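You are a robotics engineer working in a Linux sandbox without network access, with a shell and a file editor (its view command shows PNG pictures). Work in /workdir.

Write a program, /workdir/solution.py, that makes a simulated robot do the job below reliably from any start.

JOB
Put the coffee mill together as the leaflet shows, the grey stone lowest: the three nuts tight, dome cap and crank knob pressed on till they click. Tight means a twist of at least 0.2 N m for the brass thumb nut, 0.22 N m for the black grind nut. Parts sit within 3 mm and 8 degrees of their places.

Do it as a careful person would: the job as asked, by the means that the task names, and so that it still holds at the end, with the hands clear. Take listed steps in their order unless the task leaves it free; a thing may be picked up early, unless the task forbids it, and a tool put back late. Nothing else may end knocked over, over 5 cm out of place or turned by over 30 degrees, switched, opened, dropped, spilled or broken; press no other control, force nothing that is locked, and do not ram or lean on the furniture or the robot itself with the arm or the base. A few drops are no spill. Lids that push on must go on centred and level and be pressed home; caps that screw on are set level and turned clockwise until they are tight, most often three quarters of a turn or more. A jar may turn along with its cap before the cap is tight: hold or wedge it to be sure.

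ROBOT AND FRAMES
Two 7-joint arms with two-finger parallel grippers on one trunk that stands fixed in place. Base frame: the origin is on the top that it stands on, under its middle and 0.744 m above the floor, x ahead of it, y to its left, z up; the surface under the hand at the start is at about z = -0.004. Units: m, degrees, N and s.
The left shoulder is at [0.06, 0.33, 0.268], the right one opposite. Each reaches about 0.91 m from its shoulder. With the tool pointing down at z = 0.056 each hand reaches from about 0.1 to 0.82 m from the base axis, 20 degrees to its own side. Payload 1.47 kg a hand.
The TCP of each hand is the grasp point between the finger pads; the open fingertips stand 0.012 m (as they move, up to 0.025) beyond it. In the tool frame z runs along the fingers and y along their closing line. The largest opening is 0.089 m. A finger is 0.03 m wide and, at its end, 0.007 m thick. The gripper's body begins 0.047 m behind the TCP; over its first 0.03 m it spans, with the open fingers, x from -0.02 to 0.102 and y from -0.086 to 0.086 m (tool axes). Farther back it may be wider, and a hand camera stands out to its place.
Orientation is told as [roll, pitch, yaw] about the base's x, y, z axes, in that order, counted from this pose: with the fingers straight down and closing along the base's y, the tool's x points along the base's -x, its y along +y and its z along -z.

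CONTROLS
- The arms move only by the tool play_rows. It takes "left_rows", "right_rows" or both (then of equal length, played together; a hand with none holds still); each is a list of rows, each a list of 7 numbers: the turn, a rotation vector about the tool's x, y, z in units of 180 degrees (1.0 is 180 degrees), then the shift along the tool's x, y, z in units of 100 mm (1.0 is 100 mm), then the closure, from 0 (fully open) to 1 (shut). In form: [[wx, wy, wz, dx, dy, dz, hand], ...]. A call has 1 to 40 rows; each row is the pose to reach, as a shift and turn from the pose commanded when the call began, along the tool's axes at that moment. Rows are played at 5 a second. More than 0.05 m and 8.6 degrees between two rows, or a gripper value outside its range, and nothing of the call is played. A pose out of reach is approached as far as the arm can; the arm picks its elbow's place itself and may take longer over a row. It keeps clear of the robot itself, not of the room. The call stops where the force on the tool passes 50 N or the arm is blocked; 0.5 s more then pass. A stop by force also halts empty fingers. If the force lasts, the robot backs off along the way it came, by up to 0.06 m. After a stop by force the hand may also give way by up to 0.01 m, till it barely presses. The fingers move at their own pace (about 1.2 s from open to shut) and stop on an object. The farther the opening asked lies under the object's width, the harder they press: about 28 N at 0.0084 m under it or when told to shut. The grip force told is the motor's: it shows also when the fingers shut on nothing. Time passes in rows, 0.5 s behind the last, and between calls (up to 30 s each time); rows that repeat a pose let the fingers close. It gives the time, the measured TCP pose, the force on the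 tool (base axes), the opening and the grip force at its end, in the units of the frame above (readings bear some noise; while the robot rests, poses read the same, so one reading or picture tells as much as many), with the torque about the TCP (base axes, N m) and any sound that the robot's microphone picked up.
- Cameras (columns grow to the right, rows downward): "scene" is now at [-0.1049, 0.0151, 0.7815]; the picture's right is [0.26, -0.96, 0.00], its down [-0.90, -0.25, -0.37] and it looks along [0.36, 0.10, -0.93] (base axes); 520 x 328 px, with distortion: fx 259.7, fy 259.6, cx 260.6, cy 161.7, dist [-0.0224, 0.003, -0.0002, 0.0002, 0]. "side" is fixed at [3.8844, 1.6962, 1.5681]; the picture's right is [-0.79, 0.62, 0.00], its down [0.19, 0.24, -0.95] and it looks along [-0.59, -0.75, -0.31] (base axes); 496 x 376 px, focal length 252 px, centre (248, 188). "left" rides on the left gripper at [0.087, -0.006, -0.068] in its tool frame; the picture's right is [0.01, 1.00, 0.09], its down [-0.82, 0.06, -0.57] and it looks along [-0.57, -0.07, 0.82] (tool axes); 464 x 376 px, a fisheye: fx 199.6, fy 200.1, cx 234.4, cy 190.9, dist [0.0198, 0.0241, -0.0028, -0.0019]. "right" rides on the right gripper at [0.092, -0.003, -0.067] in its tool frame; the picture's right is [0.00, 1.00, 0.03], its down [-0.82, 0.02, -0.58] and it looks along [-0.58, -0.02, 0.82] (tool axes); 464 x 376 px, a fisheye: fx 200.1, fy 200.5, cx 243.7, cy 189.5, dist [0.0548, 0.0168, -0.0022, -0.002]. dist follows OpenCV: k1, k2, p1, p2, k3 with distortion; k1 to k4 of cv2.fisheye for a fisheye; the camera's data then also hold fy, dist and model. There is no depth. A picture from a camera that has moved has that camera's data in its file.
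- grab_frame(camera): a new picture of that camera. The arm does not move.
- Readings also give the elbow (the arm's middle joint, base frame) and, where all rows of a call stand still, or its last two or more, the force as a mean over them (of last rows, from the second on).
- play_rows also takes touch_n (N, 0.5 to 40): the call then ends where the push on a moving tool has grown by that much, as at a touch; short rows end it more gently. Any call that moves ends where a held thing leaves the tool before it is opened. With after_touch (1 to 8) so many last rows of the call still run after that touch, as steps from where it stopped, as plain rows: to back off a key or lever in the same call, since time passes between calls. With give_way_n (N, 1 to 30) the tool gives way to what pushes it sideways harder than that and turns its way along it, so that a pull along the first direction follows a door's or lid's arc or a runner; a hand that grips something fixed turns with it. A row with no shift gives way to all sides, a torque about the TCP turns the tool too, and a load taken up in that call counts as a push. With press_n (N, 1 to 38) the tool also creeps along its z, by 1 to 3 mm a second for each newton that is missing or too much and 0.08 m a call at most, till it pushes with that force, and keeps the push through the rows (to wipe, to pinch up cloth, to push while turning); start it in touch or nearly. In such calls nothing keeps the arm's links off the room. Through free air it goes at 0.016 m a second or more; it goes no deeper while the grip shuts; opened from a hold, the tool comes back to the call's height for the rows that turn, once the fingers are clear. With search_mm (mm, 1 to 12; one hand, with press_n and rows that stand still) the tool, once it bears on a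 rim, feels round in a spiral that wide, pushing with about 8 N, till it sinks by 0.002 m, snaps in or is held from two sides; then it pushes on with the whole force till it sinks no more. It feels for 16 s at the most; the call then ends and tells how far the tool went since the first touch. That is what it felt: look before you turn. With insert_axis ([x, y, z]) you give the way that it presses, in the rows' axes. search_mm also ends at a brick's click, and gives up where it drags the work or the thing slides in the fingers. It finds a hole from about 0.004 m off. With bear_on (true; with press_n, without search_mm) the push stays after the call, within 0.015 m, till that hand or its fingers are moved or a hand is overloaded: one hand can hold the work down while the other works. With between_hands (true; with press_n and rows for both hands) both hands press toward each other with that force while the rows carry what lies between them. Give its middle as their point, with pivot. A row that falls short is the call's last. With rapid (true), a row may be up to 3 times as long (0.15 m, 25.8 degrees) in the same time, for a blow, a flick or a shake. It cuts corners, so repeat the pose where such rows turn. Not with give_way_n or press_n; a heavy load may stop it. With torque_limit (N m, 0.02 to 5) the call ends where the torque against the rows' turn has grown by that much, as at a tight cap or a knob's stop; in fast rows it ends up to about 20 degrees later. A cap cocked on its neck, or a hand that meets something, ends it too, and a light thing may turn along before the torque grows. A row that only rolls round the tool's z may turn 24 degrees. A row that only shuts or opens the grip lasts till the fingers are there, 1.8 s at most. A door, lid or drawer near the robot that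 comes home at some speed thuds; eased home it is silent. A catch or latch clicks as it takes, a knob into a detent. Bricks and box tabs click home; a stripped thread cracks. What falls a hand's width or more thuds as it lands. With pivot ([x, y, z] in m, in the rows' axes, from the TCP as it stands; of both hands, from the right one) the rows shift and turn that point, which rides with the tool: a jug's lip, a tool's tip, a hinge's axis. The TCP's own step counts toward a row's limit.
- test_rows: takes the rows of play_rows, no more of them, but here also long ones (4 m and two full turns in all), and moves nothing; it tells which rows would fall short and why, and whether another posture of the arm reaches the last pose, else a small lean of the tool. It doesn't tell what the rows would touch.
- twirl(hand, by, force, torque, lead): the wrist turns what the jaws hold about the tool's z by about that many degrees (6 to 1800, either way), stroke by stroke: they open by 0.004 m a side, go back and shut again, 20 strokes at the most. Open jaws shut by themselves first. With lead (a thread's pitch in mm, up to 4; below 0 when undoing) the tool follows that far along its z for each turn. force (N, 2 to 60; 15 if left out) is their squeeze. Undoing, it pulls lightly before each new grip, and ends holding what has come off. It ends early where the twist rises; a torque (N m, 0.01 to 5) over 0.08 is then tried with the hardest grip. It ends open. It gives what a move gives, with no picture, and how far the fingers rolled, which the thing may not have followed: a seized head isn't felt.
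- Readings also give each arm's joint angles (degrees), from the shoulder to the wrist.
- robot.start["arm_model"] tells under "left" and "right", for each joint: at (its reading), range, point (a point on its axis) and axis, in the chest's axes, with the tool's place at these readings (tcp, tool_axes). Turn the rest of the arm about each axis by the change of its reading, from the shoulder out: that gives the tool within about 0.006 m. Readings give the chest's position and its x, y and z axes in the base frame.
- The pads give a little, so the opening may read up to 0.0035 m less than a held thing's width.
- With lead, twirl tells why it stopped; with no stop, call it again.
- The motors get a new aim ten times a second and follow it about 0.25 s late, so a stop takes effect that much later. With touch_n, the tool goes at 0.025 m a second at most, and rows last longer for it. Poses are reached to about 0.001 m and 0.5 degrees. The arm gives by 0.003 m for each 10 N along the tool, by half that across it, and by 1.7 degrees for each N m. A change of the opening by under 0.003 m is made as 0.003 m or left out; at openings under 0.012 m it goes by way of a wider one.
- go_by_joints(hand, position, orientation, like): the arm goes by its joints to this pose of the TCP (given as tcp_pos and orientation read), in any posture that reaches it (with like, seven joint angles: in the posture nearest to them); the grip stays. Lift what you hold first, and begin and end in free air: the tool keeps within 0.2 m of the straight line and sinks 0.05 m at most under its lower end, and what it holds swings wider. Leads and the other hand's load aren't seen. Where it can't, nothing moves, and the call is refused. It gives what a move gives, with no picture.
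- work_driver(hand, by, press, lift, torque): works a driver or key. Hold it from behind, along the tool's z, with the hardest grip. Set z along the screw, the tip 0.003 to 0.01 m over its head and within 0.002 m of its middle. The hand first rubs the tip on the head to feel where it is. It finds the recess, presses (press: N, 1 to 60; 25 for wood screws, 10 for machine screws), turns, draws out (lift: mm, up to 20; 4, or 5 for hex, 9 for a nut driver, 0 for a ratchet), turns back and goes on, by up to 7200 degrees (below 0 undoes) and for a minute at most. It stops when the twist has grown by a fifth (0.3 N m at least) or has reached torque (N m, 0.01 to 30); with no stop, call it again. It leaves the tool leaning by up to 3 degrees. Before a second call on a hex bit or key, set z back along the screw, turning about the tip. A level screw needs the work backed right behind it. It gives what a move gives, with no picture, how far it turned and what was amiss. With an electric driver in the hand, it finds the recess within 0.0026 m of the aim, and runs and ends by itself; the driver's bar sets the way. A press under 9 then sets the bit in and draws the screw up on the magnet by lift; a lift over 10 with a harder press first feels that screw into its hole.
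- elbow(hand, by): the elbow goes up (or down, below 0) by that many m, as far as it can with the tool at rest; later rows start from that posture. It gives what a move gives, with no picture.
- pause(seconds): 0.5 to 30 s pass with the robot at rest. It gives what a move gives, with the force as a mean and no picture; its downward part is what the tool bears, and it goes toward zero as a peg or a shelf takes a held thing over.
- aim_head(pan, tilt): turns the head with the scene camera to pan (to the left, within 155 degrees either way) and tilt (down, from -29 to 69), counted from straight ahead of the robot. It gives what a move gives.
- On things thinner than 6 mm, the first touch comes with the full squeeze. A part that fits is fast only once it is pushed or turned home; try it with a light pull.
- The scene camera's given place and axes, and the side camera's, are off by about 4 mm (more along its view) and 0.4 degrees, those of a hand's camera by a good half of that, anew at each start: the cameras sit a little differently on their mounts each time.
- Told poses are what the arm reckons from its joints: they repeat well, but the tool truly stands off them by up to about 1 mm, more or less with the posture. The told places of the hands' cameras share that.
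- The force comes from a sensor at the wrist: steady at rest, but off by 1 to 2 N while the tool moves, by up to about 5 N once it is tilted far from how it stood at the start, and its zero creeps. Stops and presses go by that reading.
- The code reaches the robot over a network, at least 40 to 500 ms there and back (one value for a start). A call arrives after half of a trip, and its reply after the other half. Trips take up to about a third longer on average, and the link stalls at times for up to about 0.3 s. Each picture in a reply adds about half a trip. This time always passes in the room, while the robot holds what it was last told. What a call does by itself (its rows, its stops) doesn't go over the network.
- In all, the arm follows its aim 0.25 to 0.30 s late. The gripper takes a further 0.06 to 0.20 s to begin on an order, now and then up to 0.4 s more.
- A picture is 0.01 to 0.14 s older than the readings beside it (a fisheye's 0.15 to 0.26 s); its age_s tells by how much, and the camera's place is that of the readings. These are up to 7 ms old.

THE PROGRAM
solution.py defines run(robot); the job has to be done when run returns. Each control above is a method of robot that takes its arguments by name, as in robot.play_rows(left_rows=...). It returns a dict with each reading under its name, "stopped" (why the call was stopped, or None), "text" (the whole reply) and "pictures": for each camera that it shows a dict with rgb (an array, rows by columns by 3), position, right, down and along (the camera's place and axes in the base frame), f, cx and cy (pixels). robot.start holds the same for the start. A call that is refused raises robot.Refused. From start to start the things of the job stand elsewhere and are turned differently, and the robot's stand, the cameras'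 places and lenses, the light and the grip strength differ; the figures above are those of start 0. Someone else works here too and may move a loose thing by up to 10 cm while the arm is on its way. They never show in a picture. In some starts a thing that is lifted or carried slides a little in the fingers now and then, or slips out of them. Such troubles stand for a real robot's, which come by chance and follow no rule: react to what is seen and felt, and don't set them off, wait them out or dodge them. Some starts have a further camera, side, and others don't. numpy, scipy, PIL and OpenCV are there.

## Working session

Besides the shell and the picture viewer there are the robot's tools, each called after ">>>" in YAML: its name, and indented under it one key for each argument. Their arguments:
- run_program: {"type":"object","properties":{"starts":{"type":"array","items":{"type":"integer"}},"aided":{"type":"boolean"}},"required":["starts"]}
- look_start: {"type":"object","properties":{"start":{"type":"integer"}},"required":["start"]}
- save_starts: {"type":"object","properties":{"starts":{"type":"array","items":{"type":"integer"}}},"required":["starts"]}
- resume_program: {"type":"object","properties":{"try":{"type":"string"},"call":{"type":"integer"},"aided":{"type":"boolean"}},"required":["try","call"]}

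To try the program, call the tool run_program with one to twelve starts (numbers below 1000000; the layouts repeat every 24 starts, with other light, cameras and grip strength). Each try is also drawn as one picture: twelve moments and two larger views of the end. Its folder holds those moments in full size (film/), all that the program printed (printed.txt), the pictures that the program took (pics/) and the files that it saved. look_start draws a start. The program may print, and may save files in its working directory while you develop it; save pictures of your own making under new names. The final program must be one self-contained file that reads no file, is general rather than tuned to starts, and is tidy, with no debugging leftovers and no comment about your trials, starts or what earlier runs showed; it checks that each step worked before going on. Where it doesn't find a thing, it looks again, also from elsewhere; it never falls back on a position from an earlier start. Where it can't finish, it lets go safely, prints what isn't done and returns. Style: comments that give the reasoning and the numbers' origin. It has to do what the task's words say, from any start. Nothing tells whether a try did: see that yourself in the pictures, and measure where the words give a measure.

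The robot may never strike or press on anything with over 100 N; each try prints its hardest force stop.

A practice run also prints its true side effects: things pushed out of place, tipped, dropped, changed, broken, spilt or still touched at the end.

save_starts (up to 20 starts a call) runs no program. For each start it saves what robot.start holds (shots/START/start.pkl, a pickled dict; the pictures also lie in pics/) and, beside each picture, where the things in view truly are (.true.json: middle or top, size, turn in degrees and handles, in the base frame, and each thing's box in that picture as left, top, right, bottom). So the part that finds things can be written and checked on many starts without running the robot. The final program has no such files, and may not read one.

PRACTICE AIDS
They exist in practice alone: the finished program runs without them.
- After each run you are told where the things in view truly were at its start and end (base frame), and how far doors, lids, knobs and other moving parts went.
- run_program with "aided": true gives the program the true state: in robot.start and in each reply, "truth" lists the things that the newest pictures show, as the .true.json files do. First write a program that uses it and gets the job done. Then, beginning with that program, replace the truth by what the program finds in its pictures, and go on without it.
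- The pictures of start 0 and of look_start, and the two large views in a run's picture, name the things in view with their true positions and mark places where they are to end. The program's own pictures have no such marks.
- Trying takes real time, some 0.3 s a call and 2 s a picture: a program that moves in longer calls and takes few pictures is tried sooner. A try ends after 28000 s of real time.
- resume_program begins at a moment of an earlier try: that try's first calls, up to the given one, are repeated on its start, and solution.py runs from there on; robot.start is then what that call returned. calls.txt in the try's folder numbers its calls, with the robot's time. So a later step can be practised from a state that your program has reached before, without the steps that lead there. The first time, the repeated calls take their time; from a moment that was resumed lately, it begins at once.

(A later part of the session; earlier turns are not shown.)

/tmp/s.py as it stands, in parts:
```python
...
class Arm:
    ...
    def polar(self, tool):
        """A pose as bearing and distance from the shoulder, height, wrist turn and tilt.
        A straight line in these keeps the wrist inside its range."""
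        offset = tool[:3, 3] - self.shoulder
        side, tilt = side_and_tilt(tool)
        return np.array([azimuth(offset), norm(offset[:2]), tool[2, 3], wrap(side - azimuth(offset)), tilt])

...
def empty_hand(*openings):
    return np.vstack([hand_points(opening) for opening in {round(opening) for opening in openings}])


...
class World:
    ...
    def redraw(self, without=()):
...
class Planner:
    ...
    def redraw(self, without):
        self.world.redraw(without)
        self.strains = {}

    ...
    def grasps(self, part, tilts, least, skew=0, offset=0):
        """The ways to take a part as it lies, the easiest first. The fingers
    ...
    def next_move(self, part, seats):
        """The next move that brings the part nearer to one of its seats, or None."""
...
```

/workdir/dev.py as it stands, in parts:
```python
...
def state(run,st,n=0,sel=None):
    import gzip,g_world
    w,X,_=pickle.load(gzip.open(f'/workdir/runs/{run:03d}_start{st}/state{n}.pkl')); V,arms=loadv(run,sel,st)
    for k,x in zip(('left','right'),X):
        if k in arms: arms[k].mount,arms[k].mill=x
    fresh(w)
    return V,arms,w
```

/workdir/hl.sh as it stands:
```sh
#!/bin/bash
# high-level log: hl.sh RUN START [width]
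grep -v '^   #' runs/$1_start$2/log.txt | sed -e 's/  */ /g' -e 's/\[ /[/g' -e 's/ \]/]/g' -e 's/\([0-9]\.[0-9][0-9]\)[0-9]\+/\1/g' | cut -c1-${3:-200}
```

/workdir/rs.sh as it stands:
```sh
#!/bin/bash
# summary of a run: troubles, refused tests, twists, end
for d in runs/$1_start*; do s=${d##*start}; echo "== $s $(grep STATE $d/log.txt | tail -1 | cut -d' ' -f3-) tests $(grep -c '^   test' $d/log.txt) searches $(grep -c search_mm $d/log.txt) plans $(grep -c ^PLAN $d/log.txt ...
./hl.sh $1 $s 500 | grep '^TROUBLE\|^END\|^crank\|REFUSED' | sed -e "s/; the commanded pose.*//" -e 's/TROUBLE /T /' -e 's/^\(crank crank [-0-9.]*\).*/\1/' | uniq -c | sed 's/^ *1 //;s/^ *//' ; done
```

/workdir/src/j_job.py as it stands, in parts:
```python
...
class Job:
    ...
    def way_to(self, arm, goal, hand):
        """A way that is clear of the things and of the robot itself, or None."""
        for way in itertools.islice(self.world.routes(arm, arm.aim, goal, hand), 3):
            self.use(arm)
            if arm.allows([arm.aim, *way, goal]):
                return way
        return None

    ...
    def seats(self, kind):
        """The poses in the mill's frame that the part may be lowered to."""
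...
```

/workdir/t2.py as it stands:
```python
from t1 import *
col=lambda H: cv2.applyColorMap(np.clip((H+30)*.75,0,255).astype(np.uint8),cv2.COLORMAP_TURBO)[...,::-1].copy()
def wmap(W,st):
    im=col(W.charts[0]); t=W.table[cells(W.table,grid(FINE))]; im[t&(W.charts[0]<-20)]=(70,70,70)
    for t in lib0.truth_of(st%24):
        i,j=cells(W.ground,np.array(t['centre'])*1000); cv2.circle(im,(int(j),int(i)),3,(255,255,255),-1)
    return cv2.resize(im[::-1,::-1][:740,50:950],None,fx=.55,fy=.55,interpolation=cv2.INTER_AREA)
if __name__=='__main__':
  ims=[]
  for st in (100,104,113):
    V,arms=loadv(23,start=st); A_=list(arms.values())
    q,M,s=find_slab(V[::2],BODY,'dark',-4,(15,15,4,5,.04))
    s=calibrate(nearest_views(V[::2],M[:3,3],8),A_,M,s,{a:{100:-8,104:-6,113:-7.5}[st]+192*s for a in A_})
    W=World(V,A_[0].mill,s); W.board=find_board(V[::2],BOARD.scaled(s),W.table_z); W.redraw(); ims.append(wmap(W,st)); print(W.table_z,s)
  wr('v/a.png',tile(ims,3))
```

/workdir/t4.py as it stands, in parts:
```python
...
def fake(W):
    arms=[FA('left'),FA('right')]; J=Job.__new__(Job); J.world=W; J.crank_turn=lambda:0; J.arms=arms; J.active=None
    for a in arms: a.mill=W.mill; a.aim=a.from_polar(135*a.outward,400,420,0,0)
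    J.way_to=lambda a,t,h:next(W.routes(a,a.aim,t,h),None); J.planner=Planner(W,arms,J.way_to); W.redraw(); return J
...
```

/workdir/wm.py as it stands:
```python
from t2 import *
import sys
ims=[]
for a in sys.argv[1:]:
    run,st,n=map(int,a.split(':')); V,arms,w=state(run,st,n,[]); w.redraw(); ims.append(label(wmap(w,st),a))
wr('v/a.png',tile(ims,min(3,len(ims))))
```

```bash
cd /workdir && ./rs.sh 042 | grep -v ^END | cut -c1-130 | head -90
```

```text
== 336 2013 mounted 15 t2796.8 r2900 cpu172 tests 15 searches 7 plans 30
T put sleeve Trouble('the arm fell short')
T pick white stone Moved('it lies otherwise')
T set thumb nut Trouble('stopped in row 1 (left hand): the held thing left the tool
T put thumb nut NoWay(Refused('it found no way there; nothing moved'))
T put spacer Trouble('stopped in row 8 (left hand): the held thing left the tool
T pick spacer Moved('it is no longer there')
T set cap Trouble('stopped (right hand): the held thing left the tool
T pick cap Moved('it lies otherwise')
T pick cap Moved('it seems to lie the other way round')
crank crank -0.31
crank crank -2.60
crank crank 0.77
== 337 1157 mounted 15 t1644.1 r1827 cpu116 tests 3 searches 4 plans 19
T pick grind nut Moved('it is not between the fingers')
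crank crank 3.07
crank crank 4.68
crank crank -0.77
== 339 1176 mounted 15 t1664.0 r1897 cpu125 tests 3 searches 11 plans 21
T pick casing Moved('it lies otherwise')
T pick crank Moved('it lies otherwise')
crank crank -2.79
T pick knob Moved('it lies otherwise')
T set knob Trouble('stopped (right hand): the held thing left the tool
crank crank 1.55
crank crank 0.17
== 340 1341 mounted 15 t1805.6 r1994 cpu133 tests 29 searches 5 plans 27
T pick thumb nut Moved('it is no longer there')
4 T pick worm NoWay(Refused('it found no way there; nothing moved'))
crank crank -2.37
crank crank 0.06
== 341 621 mounted 4 t935.7 r1053 cpu120 tests 3 searches 4 plans 7
T set casing Trouble('stopped in row 1 (left hand): the held thing left the tool
T pick sleeve Trouble('stopped in row 4 (right hand): the held thing left the tool
T pick white stone Moved('it is no longer there')
T put white stone Trouble('no hand can bring it to its place')
T confirm casing Trouble('it was not found')
T confirm casing Trouble('no hand can bring it to its place')
T confirm casing Trouble('it was not found')
T confirm casing Trouble('no hand can bring it to its place')
T confirm casing Trouble('it was not found')
T confirm casing Trouble('no hand can bring it to its place')
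T confirm casing Trouble('it was not found')
T confirm casing Trouble('no hand can bring it to its place')
T confirm casing Trouble('it was not found')
== 343 1285 mounted 15 t1982.1 r2128 cpu130 tests 0 searches 5 plans 20
T pick spacer Moved('it is no longer there')
T pick sleeve Trouble('stopped in row 4 (left hand): the held thing left the tool
crank crank 1.82
crank crank 2.68
crank crank -0.71
== 349 1083 mounted 15 t1555.2 r1784 cpu127 tests 3 searches 6 plans 17
T screw thumb nut Trouble('the arm fell short')
crank crank 0.98
crank crank 1.42
crank crank -0.62
== 352 1612 mounted 15 t2500.7 r3549 cpu1089 tests 3 searches 7 plans 25
T set drawer Trouble('stopped in row 4 (left hand): the held thing left the tool
T put hopper Trouble('it does not go down to its seat')
T set thumb nut Trouble('stopped (left hand): the held thing left the tool
T put worm Trouble('stopped in row 6 (left hand): the held thing left the tool
T pick worm Moved('it lies otherwise')
crank crank -4.67
crank crank -2.74
crank crank 0.19
```

```bash
cd /workdir && grep -n "casing" runs/042_start341/log.txt | grep -v " view " | cut -c1-140 | head -24; n=$(grep -n "TROUBLE set casing" runs/042_start341/log.txt | cut -d: -f1); sed -n $((n-7)),$((n-1))p runs/042_start341/log.txt | cut -c1-170; grep "^   test" runs/042_start341/log.txt | awk 'NR%400==7' | cut -c1-200 | head -6; grep STATE runs/042_start352/log.txt | awk '{print $5,$8}' | tr '\n' ' '; python wm.py 42:341:4
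```

```text
156:seen casing 0.63 [ 193. -200.   15.] err[-0.01 -0.26  0.48] yaw 147 lean 0/0
203:PLAN casing left [-156.04 -223.69] 1.6 [-75.33 546.62  38.53 -89.67 -15.  ] [-88.8  478.45  38.53  -1.2  -15.  ]
211:close casing 0.48 [ 193. -201.   15.] err[-0.27 -0.58  0.48] yaw 147 lean 0/0
215:final casing 0.86 [ 193. -201.   15.] err[-0.18 -0.67  0.48] yaw 147 lean 0/0
217:gripped casing w-0.5
222:TROUBLE set casing Trouble('stopped in row 1 (left hand): the held thing left the tool; the commanded pose is now the measured one')
233:guess casing 0.42 [-120. -203.   15.] err[ 0.44 -0.01  0.48] yaw 123 lean 0/180
251:close casing 0.70 [-120. -203.   15.] err[-0.4   0.45  0.48] yaw 123 lean 0/180
527:guess casing 0.09 [  -0. -279.   26.] err[119.8  -75.58  10.71] yaw -149 lean 90/180
528:guess/ casing 0.11 [ -12. -283.   20.] err[108.46 -79.94   5.41] yaw -56 lean 87/180
617:guess casing 0.11 [-147. -160.   26.] err[-26.65  42.74  10.71] yaw 160 lean 90/180
618:guess/ casing 0.17 [184.  33.  17.] err[303.52 236.22   1.86] yaw 123 lean 5/180
633:close casing 0.01 [191.  40.  26.] err[310.71 242.6   10.71] yaw -60 lean 90/180
635:guess/ casing 0.14 [463. 124.  32.] err[582.89 327.47  16.78] yaw 163 lean 81/180
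636:TROUBLE confirm casing Trouble('it was not found')
645:guess casing 0.45 [-120. -203.   15.] err[ 0.4  -0.    0.48] yaw 123 lean 0/180
653:close casing 0.63 [-120. -203.   15.] err[-0.41  0.19  0.48] yaw 123 lean 0/180
665:TROUBLE confirm casing Trouble('no hand can bring it to its place')
675:guess casing 0.09 [  -0. -279.   26.] err[119.91 -75.66  10.71] yaw -149 lean 90/180
676:guess/ casing 0.11 [ -12. -283.   21.] err[108.5  -80.35   5.95] yaw -56 lean 87/180
765:guess casing 0.08 [ 346. -111.  114.] err[465.56  91.76  99.46] yaw -81 lean 90/180
766:guess/ casing 0.14 [183.  34.  13.] err[302.62 236.58  -1.99] yaw 123 lean 6/180
767:TROUBLE confirm casing Trouble('it was not found')
777:guess casing 0.43 [-120. -203.   15.] err[ 0.35 -0.04  0.48] yaw 123 lean 0/180
final casing 0.86 [ 193. -201.   15.] err[-0.18 -0.67  0.48] yaw 147 lean 0/0
   #287 t396.3 r531 play_rows {'left_rows': 1} p[ 198.  -199.2   38.5] o[ 0.1 15.2 15.1] w54.7 g27.4 F[ 0.2 -0.3  0.3] T[ 0.06  0.04 -0.02] j[67, 31, 4, 109, 19, 43, -109
gripped casing w-0.5
   #288 t397.8 r533 play_rows {'left_rows': 4} p[ 198.  -199.    68.9] o[ 0.  15.2 15.1] w54.7 g27.2 F[-0.1 -0.4 -1.3] T[ 0.05 -0.01 -0.02] j[67, 27, 4, 108, 18, 47, -107
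   #290 t399.0 r534 play_rows {'left_rows': 1} p[ 198.3 -198.8   83.6] o[ 0.1 15.2 15.1] w54.7 g27.7 F[-0.1  0.  -1.4] T[ 0.01 -0.01 -0.01] j[66, 26, 4, 108, 18, 49, -106
   #291 t401.9 r538 go_by_joints {'position': [0.07, -0.15, 0.08], 'orientation': [0.0, 15.2, 90.07]} p[  70.2 -148.5   83.6] o[-0.1 15.2 89.8] w54.7 g0.1 F[-0.3  0.2  0.
   #292 t402.6 r538 play_rows {'left_rows': 1} p[  70.4 -149.2   78.2] o[-0.1 15.2 89.8] w23.2 g1.6 F[-0.4  0.   0. ] T[ 0.   -0.06  0.02] j[92, 9, -3, 140, 2, 16, -3] st
0 cpu129 1 cpu1034 2 cpu1035 3 cpu1035 4 cpu1036 5 cpu1037 6 cpu1043 7 cpu1056 8 cpu1058 9 cpu1068 10 cpu1079 11 cpu1082 12 cpu1084 13 cpu1085 14 cpu1086 15 cpu1089 
```

View /workdir/v/a.png

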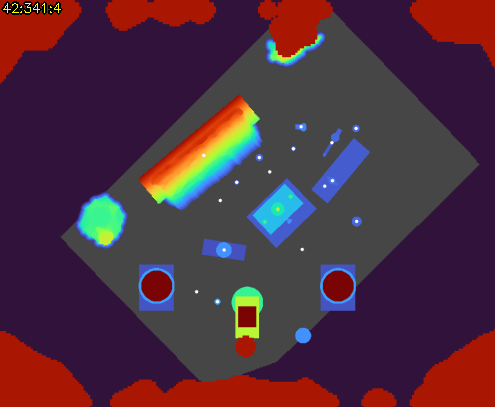

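```bash
cd /workdir && cat > t37.py <<'E'
from t4 import *
V,arms,w=state(42,341,4,[]); J=fake(w); P=J.planner; part=w.loose[0]; P.redraw([part])
print(part.kind.name,part.middle)
for tilts in (part.kind.tilts,P.SHIFT_TILTS):
    G=P.grasps(part,tilts,6); print(len(G))
    for g in G[:60:6]:
        print(g.arm.name,g.arm.polar(g.tool).round(),round(g.cost,1),J.way_to(g.arm,g.tool,empty_hand(g.opening)) is not None)
t=time.time(); plan=P.next_move(part,J.seats(part.kind)); print(plan and (plan.grasp.arm.name,plan.mounts,plan.grasp.arm.polar(plan.grasp.tool)),time.time()-t)
E
python t37.py; sed -n 518,527p runs/042_start341/log.txt | cut -c1-200; sed -n 653,666p runs/042_start341/log.txt | cut -c1-120;  grep -n "drawer" runs/042_start352/log.txt | grep -v " view " | cut -c1-140 | head -24
```

```text
casing [-120.4  -202.55   15.48]
4
right [148. 220.  36.  92.  33.] 1.2 False
74
right [146. 223.  39.  64.  15.] 1.7 False
right [145. 226.  39. -10.  15.] 2.2 False
right [147. 220.  37.  93.  25.] 2.4 False
right [143. 221.  39. -83.  15.] 2.8 False
right [146. 225.  39.  49.  15.] 3.1 False
right [ 146.  226.   39. -146.  -15.] 3.6 False
right [144. 229.  37. -24.  25.] 4.0 False
right [147. 223.  37.  78.  25.] 4.3 False
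right [144. 224.  39. -54.  15.] 4.5 False
right [ 146.  222.   39. -101.  -15.] 4.9 False
None 276.2706024646759
   #632 t1013.3 r1646 go_by_joints {'position': [0.12, -0.67, 0.26], 'orientation': [0.0, -0.0, 123.75]} p[ 123.  -669.5  264.2] o[ -0.1  -0.2 123.8] w88.7 g0.1 F[ 0.2 -0.9  0.1] T[0.13 0.05 0.01] j[-
   #633 t1015.4 r1648 go_by_joints {'position': [0.33, -0.45, 0.23], 'orientation': [0.0, 0.0, -157.5]} p[ 324.4 -448.5  227.9] o[   0.1    0.2 -157.5] w88.7 g0.1 F[ 0.2 -1.3  0.2] T[0.19 0.04 0.02] j
   #634 t1017.4 r1649 go_by_joints {'position': [0.26, -0.21, 0.23], 'orientation': [0.0, -0.0, -78.75]} p[ 260.9 -207.3  228.3] o[  0.3  -0.3 -78.8] w88.7 g0.1 F[ 0.3 -1.1  0.1] T[0.17 0.06 0.02] j[3
   #635 t1019.4 r1651 go_by_joints {'position': [0.07, -0.15, 0.23], 'orientation': [0.0, 0.0, -0.0]} p[  70. -149.  228.] o[ 0.2 -0.2 -0.1] w88.7 g0.0 F[ 0.2 -1.4  0. ] T[0.21 0.04 0.03] j[86, -66, 1
   #637 view 87 right find casing
   #640 t1023.8 r1655 go_by_joints {'position': [0.07, -0.15, 0.23], 'orientation': [0.0, 0.0, -90.0]} p[  69.9 -148.9  227.5] o[ -0.1  -0.1 -89.9] w88.7 g0.1 F[ 0.2 -0.8 -0.1] T[0.12 0.04 0.01] j[85,
   #642 view 88 right find casing
   #645 t1028.2 r1659 go_by_joints {'position': [0.07, -0.15, 0.23], 'orientation': [0.0, 0.0, 180.0]} p[  70.1 -149.   228.1] o[  0.    0.2 180. ] w88.7 g0.0 F[ 0.  -0.8  0. ] T[0.13 0.01 0.02] j[87,
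   #647 view 89 right find casing
guess casing 0.09 [  -0. -279.   26.] err[119.8  -75.58  10.71] yaw -149 lean 90/180
close casing 0.63 [-120. -203.   15.] err[-0.41  0.19  0.48] yaw 123 lean 0/180
   tries [(153, 0), (6, 90), (15, 108)]
   #1460 t1555.5 r2260 play_rows {'right_rows': 10} p[-113.3 -192.4  324.5] o[   0.1   -9.9 -120.1] w88.7 g0.0 F[ 0.2 -0
   #1461 t1556.4 r2261 go_by_joints {'position': [-0.11, -0.19, 0.33], 'orientation': [0.0, -10.0, -120.0]} p[-113.3 -19
   #1462 t1558.6 r2263 go_by_joints {'position': [-0.1, -0.18, 0.33], 'orientation': [0.0, 1.67, -70.0]} p[ -95.4 -182.3
   #1463 t1561.3 r2265 go_by_joints {'position': [-0.08, -0.17, 0.28], 'orientation': [0.0, 13.33, -20.0]} p[ -76.6 -173
   #1464 t1565.0 r2267 go_by_joints {'position': [-0.06, -0.17, 0.17], 'orientation': [0.0, 25.0, 30.0]} p[ -56.9 -166.8
   #1466 t1567.6 r2270 go_by_joints {'position': [0.13, -0.1, 0.17], 'orientation': [0.0, 20.0, -39.0]} p[127.9 -99.1 17
   #1467 t1569.4 r2271 go_by_joints {'position': [0.32, -0.23, 0.17], 'orientation': [0.0, 15.0, -108.0]} p[ 320.8 -227.
   #1468 t1571.2 r2272 go_by_joints {'position': [0.34, -0.49, 0.17], 'orientation': [0.0, 10.0, -177.0]} p[ 335.5 -493.
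   #1469 t1573.9 r2274 go_by_joints {'position': [0.1, -0.69, 0.26], 'orientation': [0.0, 5.0, 114.0]} p[ 105.  -687.1  
   #1470 t1575.8 r2275 go_by_joints {'position': [-0.22, -0.61, 0.42], 'orientation': [0.0, 0.0, 45.0]} p[-222.8 -612.2 
TROUBLE confirm casing Trouble('no hand can bring it to its place')
   #1473 t1608.2 r2350 go_by_joints {'position': [0.12, -0.67, 0.26], 'orientation': [0.0, -0.0, 123.75]} p[ 124.6 -669.
155:seen drawer 0.60 [447. 347.  12.] err[ 0.75 -0.38 -0.34] yaw -1 lean 0/0
251:PLAN drawer left [375.28 163.91] 0.4 [  0.94 390.87  27.85 107.18  -0.  ] [-69.33 591.61  27.85 -35.67   0.  ]
258:close drawer 0.57 [447. 347.  12.] err[ 0.48 -0.15 -0.34] yaw 0 lean 0/0
262:final drawer 0.84 [447. 347.  12.] err[ 0.5  -0.22 -0.34] yaw 0 lean 0/0
264:gripped drawer w-0.5
270:TROUBLE set drawer Trouble('stopped in row 4 (left hand): the held thing left the tool; the commanded pose is now the measured one')
283:guess drawer 0.07 [ 336. -134.   12.] err[  69.7    99.91 -201.34] yaw 73 lean 180/0
284:guess/ drawer 0.17 [133. -81.  38.] err[-129.88  151.72 -174.82] yaw 53 lean 112/0
299:close drawer 0.17 [128. -77.  12.] err[ -2.1   28.84 -81.05] yaw 91 lean 180/25
301:guess/ drawer 0.08 [ 120. -304.   21.] err[  -0.81 -212.59  -68.06] yaw -148 lean 20/25
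391:guess drawer 0.36 [126. -98.  20.] err[-0.03 -0.35 -5.86] yaw -0 lean 0/5
407:close drawer 0.23 [126. -98.  20.] err[-0.21  0.14 -5.86] yaw 2 lean 0/5
409:PLAN drawer right mount 2.1 [ 73.41 251.82  36.34 -13.96   0.  ] [ 66.81 611.03  37.34  72.42  -0.  ]
415:close drawer 0.32 [ 126. -100.   20.] err[-0.41 -1.85 -5.86] yaw -1 lean 0/5
419:final drawer 0.35 [ 126. -100.   20.] err[-0.3  -1.95 -5.86] yaw -1 lean 0/5
421:gripped drawer w-0.5
429:inhand drawer 0.38 [ 0.43 -1.06  0.28 -0.28] 0.48 [ 0.16 -4.9   5.31 -0.02] 0.67
430:arrived drawer w-0.5 err[-1.15  0.    0.73] yaw 0 lean 5/6 | was err[-1.41 -0.    5.56] yaw 0 lean 0/6
439:drawer out 19.1 59.3
444:drawer out -1.5 16.9
1463:END scale 1.061 drawer [0, -22, 8] -0; white stone [0, 0, 76] -0; casing [0, 1, 60] -33; hopper [-1, 0, 96] -0; worm [1, 1, 92] -0 T180
```

```bash
cd /workdir && ls && cat t37.py
```

```text
__pycache__
build.py
clean_038.py
crop.py
dev.py
devsol.sh
ed.py
ex.py
ex_drop.py
ex_full13.py
ex_top13.py
fell.py
hl.sh
keep.pkl
lg.sh
lib0.py
lint.py
mount13.pkl
pics
pl.py
pv.py
raw.pkl
rs.sh
runs
scenes.pkl
sh.py
shots
solution.py
src
src_031
src_034
src_035
src_037
st1.py
start0
state13.pkl
sv.py
t1.py
t10.py
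t11.py
t12.py
t13.py
t14.py
t15.py
t16.py
t17.py
t18.py
t19.py
t2.py
t20.py
t21.py
t22.py
t23.py
t24.py
t25.py
t26.py
t27.py
t3.py
t30.py
t31.py
t32.py
t33.py
t34.py
t35.py
t36.py
t37.py
t4.py
t5.py
t6.py
t7.py
t8.py
t9.py
t_post.py
t_stereo.py
tab.py
v
w100.pkl
w104.pkl
w113.pkl
wm.py
worlds
yw.py
from t4 import *
V,arms,w=state(42,341,4,[]); J=fake(w); P=J.planner; part=w.loose[0]; P.redraw([part])
print(part.kind.name,part.middle)
for tilts in (part.kind.tilts,P.SHIFT_TILTS):
    G=P.grasps(part,tilts,6); print(len(G))
    for g in G[:60:6]:
        print(g.arm.name,g.arm.polar(g.tool).round(),round(g.cost,1),J.way_to(g.arm,g.tool,empty_hand(g.opening)) is not None)
t=time.time(); plan=P.next_move(part,J.seats(part.kind)); print(plan and (plan.grasp.arm.name,plan.mounts,plan.grasp.arm.polar(plan.grasp.tool)),time.time()-t)
```

```bash
cd /workdir && cat src/g_world.py
```

```text
from f_scene import *  # DEV

# ----------------------------------------------------------------------------
# What stands where, as maps of height, and ways through it
# ----------------------------------------------------------------------------

FINE = 2.0  # the cell of the height maps
MARGINS = (0, 2, 6, 10, 16, 24)  # there is a map with everything widened by each of these

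# The robot's own post and the arms' feet, as its cameras show them.
ROBOT = ([rod(56, 0, 100), box(-130, 20, -42, 42, 0, 150), box(-90, -15, -32, 32, 0, 900)]
         + [solid + [60, y, 0] for y in (330, -330)
            for solid in (box(-90, 77, -62, 62, 0, 1), rod(64, 0, 40), rod(55, 0, 650))])


@lru_cache(maxsize=None)
def hand_points(opening):
    """Points all over the gripper, its camera and the wrist, in the tool frame."""
    # The outer knuckles swing with the fingers' 55 mm links.
    swing = np.degrees(np.arcsin((FULL_OPENING / 2 - 9) / 55) - np.arcsin((opening / 2 - 9) / 55))
    knuckle = apply(shift(0, 35, -91) @ turn(x=swing), np.r_[box(-6, 6, 0, 36, 0, 10), box(-6, 6, 30, 51, 18, 40)])
    solids = gripper_solids(opening) + [
        knuckle, knuckle * [1, -1, 1], box(-58, -35, -17, 17, -118, -83), box(76, 107, -22, 22, -100, -60),
        np.r_[box(35, 40, -18, 18, -135, -120), box(78, 100, -18, 18, -110, -95)], rod(46, -230, -110)]
    shape = Shape([(solid, None) for solid in solids], spacing=7)
    return np.r_[shape.edge, shape.skin, shape.points]


def empty_hand(*openings):
    return np.vstack([hand_points(opening) for opening in {round(opening) for opening in openings}])


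def draw(chart, solids, pose=np.eye(4)):
    """Raises a height map to the tops of convex solids."""
    for solid in solids:
        points = apply(pose, solid)
        corners = np.array(cells(chart, points)[::-1], np.int32).T.copy()
        inside = cv2.fillConvexPoly(np.zeros(chart.shape, np.uint8), cv2.convexHull(corners), 1) > 0
        chart[inside] = np.maximum(chart[inside], points[:, 2].max())
    return chart


class World:
    NOTHING = -50.0  # the height of empty cells; the table itself is checked apart
    TALLEST = 290.0  # the leaflet on its stand
    CARRY_HEIGHT = 45.0  # over the bare table
    LINK = rod(48, -48, -48)[::4]  # the underside of the arm's joints and tubes

    def __init__(self, views, mill, scale):
        """Starts from pairs of pictures of the whole table."""
        self.mill, self.scale, self.board = mill, scale, None
        self.loose, self.mounted = [], []
        self.table = self._table_top(views[::2])
        self.map_others(views)

    def map_others(self, views):
        self.others = self._other_things(views)
        self.redraw()
        self.others = np.maximum(self.others, np.where(self._unseen(views[::2]), self.TALLEST, self.NOTHING))
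        self.redraw()

    @property
    def table_z(self):
        return self.mill[2, 3]

    def _table_top(self, views):
        blue = (mosaic(views, grid(z=self.table_z), 'table') > 0.6).astype(np.uint8)
        labels, _ = ndimage.label(cv2.erode(blue, disc(3)))
        sizes = np.bincount(labels[labels > 0])
        patches = np.argwhere(sizes[labels] > sizes.max() / 10)  # the things on it cut it up
        return cv2.fillConvexPoly(np.zeros_like(blue), cv2.convexHull(patches[:, ::-1].astype(np.int32)), 1) > 0

    def _other_things(self, views):
        """The leaflet, the pot and the like: all that is taller or bulkier than a part."""
        heights = stereo_heights(views)
        known = draw(np.full_like(heights, self.NOTHING), ROBOT)
        for shape, pose in self.fixtures():
            draw(known, shape.corners, shift(z=40) @ pose)  # with the parts that stand on them
        heights[cv2.dilate(known, disc(6)) > 30] = self.NOTHING
        x, y, _ = grid().T
        heights[(np.hypot(x - 60, np.abs(y) - 330).T < 155) & (heights > 130)] = self.NOTHING  # the shoulders' links
        heights = cv2.morphologyEx(heights, cv2.MORPH_CLOSE, disc(2))

        # The leaflet is known by its slope of 60 degrees. Parts lie close by it, so its blurred
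        # rim is trimmed where the table shows through; a green pot would vanish that way.
        slopes = np.stack(np.gradient(cv2.GaussianBlur(heights, (0, 0), 1.5), COARSE), axis=-1)
        leaflet = ndimage.binary_opening((heights > 50) & (np.abs(norm(slopes) - 1.8) < 0.8), disc(5))
        downhill, rim = -unit(slopes[leaflet].sum(0)), ndimage.binary_dilation(leaflet, disc(12))
        for _ in range(10):
            tops = [view.pixels(grid(z=heights)[rim]) for view in views[::2]]
            heights[rim] -= 10 * (sum(view.free(pixels) & (view.likeness(pixels, 'table') > 0.8)
                                      for view, pixels in zip(views[::2], tops)) > 1)

        labels, _ = ndimage.label(heights > self.table_z + 60)
        tall = (labels > 0) & ((np.bincount(labels.ravel())[labels] * COARSE ** 2 > 65 ** 2)
                               | np.isin(labels, labels[heights > self.table_z + 120]))
        sheet = self._whole_leaflet(heights, leaflet, tall & np.isin(labels, labels[leaflet]), downhill)
        # Plain faces leave gaps, which are closed; 10 mm are added for the map's error.
        heights = cv2.morphologyEx(np.where(tall, heights, self.NOTHING), cv2.MORPH_CLOSE, disc(8))
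        heights = cv2.dilate(heights, disc(1)) + 10
        # Below 60 mm the things are continued steeply, and the leaflet at its own slope.
        heights = np.maximum(heights, self.table_z + 60 - 4 * COARSE * ndimage.distance_transform_edt(~tall))
        for k in range(10):
            foot = ndimage.shift(tall & rim, k * downhill, order=0)
            heights[foot] = np.maximum(heights[foot], self.table_z + 65 - 1.7 * COARSE * k)
        return np.maximum(heights, sheet)[cells(heights, grid(FINE))].astype(np.float32)

    def _whole_leaflet(self, heights, plain, joined, downhill):
        """The arm may hide some of the leaflet, so it is completed to its full height and its width of 450 mm."""
        along, across = grid()[..., :2] @ downhill, grid()[..., :2] @ [downhill[1], -downhill[0]]
        sheet = (np.median((heights + 1.6 * along)[plain]) if plain.any() else np.inf) - 1.6 * along
        seen = across[joined & (np.abs(heights - sheet) < 30)]
        if not len(seen):
            return self.NOTHING
        within = (across > min(seen.min(), seen.max() - 450)) & (across < max(seen.max(), seen.min() + 450))
        # Its foot and its face stay as they were measured.
        return np.where(within & (sheet > 120) & (sheet < self.TALLEST + 20), sheet - 10, self.NOTHING)

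    def _unseen(self, views):
        """Where a thing might stand, or reach higher, without two pairs having shown it."""
        points = grid(2 * COARSE)
        points[..., 2] = np.maximum(cv2.dilate(self.fixed, disc(8))[cells(self.fixed, points)] + 10, self.table_z + 80)
        count = sum(self.shows(view, points) & in_stereo_range(points - view.camera[:3, 3]) for view in views)
        unseen = ndimage.binary_opening((count < 2) & (points[..., 2] < self.TALLEST), disc(4))
        return unseen[cells(unseen, grid(FINE))]

    def fixtures(self, without=()):
        """The shapes and poses of what a part may lie on."""
        return ([(BODY.scaled(self.scale), self.mill)]
                + ([(BOARD.scaled(self.scale), self.board)] if self.board is not None else [])
                + [(part.kind.shape, part.pose) for part in self.mounted if part not in without])

    def redraw(self, without=()):
        self.ground = np.full_like(self.others, self.NOTHING)
        for shape, pose in self.fixtures(without):
            draw(self.ground, shape.corners, pose)
        self.fixed = draw(np.maximum(self.ground, self.others), ROBOT)
        chart = self.fixed.copy()
        for part in self.loose:
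            if part.pose is not None and part not in without:
                draw(chart, part.kind.shape.corners, part.pose)
        self.charts = [chart]
        for step in np.diff(MARGINS):
            self.charts.append(cv2.dilate(self.charts[-1], disc(int(step / FINE))))

    def support(self, points):
        """The height of the surface under the points."""
        return np.maximum(self.ground[cells(self.ground, points)], self.table_z)

    def askew(self, part):
        """Whether the part leans on something, rather than resting on a level surface."""
        foot = apply(part.pose, part.kind.shape.points)[:, 2].min()
        return (part.pose[2, :3] @ turn(y=part.rest)[2, :3] < np.cos(np.radians(5))
                or np.abs(foot - self.support(part.middle + ring(2, 0))).min() > 3)

    def has_already(self, shape, pose):
        """Whether a shape at that pose would merely repeat the surface of something that is known."""
        skin = apply(pose, shape.skin[shape.skin_normal @ pose[2, :3] > -0.5])
        known = self.fixtures() + [(part.kind.shape, part.pose) for part in self.loose
                                   if part.pose is not None and part.kind.shape is not shape]
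        return any(np.mean(np.abs(other.distance(apply(inverse(where), skin))) < 1.5) > 0.55 for other, where in known)

    def blockers(self, spot):
        """The mill's body, where it is near enough to hide some of a part."""
        return self.fixtures()[:1] if norm(self.mill[:2, 3] - spot[:2]) < 200 else []

    def in_sight(self, camera, points):
        """Which points have nothing tall between them and the camera."""
        rays = (points + (camera[:3, 3] - points) * share for share in np.arange(0.06, 0.95, 0.06))
        return np.all([self.fixed[cells(self.fixed, ray)] < ray[..., 2] for ray in rays], axis=0)

    def shows(self, view, points):
        return view.free(view.pixels(points)) & self.in_sight(view.camera, points)

    def arm_points(self, arm, tool, hand):
        """The hand's points and those of the arm beyond its own shoulder, in the base frame."""
        posture = arm.posture(tool)
        if not posture:
            return apply(tool, hand)
        corner, elbow, wrist = posture[1]
        centres = np.r_[np.linspace(arm.shoulder, corner, 7), np.linspace(elbow, wrist, 8)]
        links = np.r_[(centres[:, None] + self.LINK).reshape(-1, 3), apply(tool, -UP * arm.HAND) + 1.35 * self.LINK]
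        return np.r_[apply(tool, hand), links[norm((links - arm.shoulder)[:, :2]) > 90]]

    def depth(self, points, level):
        """How far the points reach down into the things, these widened by MARGINS[level]."""
        return (self.charts[level][cells(self.ground, points)] - points[:, 2]).max()

    def hits(self, points):
        """For each of MARGINS, how many of the points come closer than that to something."""
        index, heights = cells(self.ground, points), points[:, 2]
        return np.array([np.count_nonzero(np.maximum(chart[index], self.table_z) > heights) for chart in self.charts])

    def floor(self, arm, place, hand, level):
        """The least height at which the hand passes a place."""
        points = self.arm_points(arm, arm.from_polar(*place), hand)
        return place[2] + max(self.depth(points, level) + 25, self.table_z + self.CARRY_HEIGHT - points[:, 2].min())

    def routes(self, arm, start, goal, hand):
        """Ways from above the start to above the goal, each over one hump and
        no higher than needed; those with the widest margin come first."""
        first, last = arm.polar(start), arm.polar(goal)
        for level, detour in itertools.product((5, 3, 1), (None, 430, 330, 530)):
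            corners = [first, last]
            if detour:
                corners[1:1] = [np.r_[end[0], detour, end[2:4], max(end[4], -25)] for end in corners]
            way = np.vstack([first, *map(hops, corners, corners[1:])])
            way[:, 2] = min(first[2], last[2])
            legs = [polar_line(*ends, 25) for ends in zip(way, way[1:])]
            legs[0] = legs[0][level == 1:]  # a hand that is too near something has to get away all the same
            needed = [max(self.floor(arm, place, hand, level) for place in leg) for leg in legs]
            needed = np.maximum([first[2], *needed], [*needed, last[2]])
            way[:, 2] = np.minimum(np.maximum.accumulate(needed), np.maximum.accumulate(needed[::-1])[::-1])
            poses = [shift(z=way[0, 2] - first[2]) @ start] + [arm.from_polar(*place) for place in way[1:]]
            # Raising the hand does not raise the upper arm, so that is checked again.
            if way[:, 2].max() < 520 and all(
                    arm.reaches(pose, 174) and self.depth(self.arm_points(arm, pose, hand[:1]), level) < 0
                    or np.allclose(pose, start) for pose in poses):
                yield poses
```

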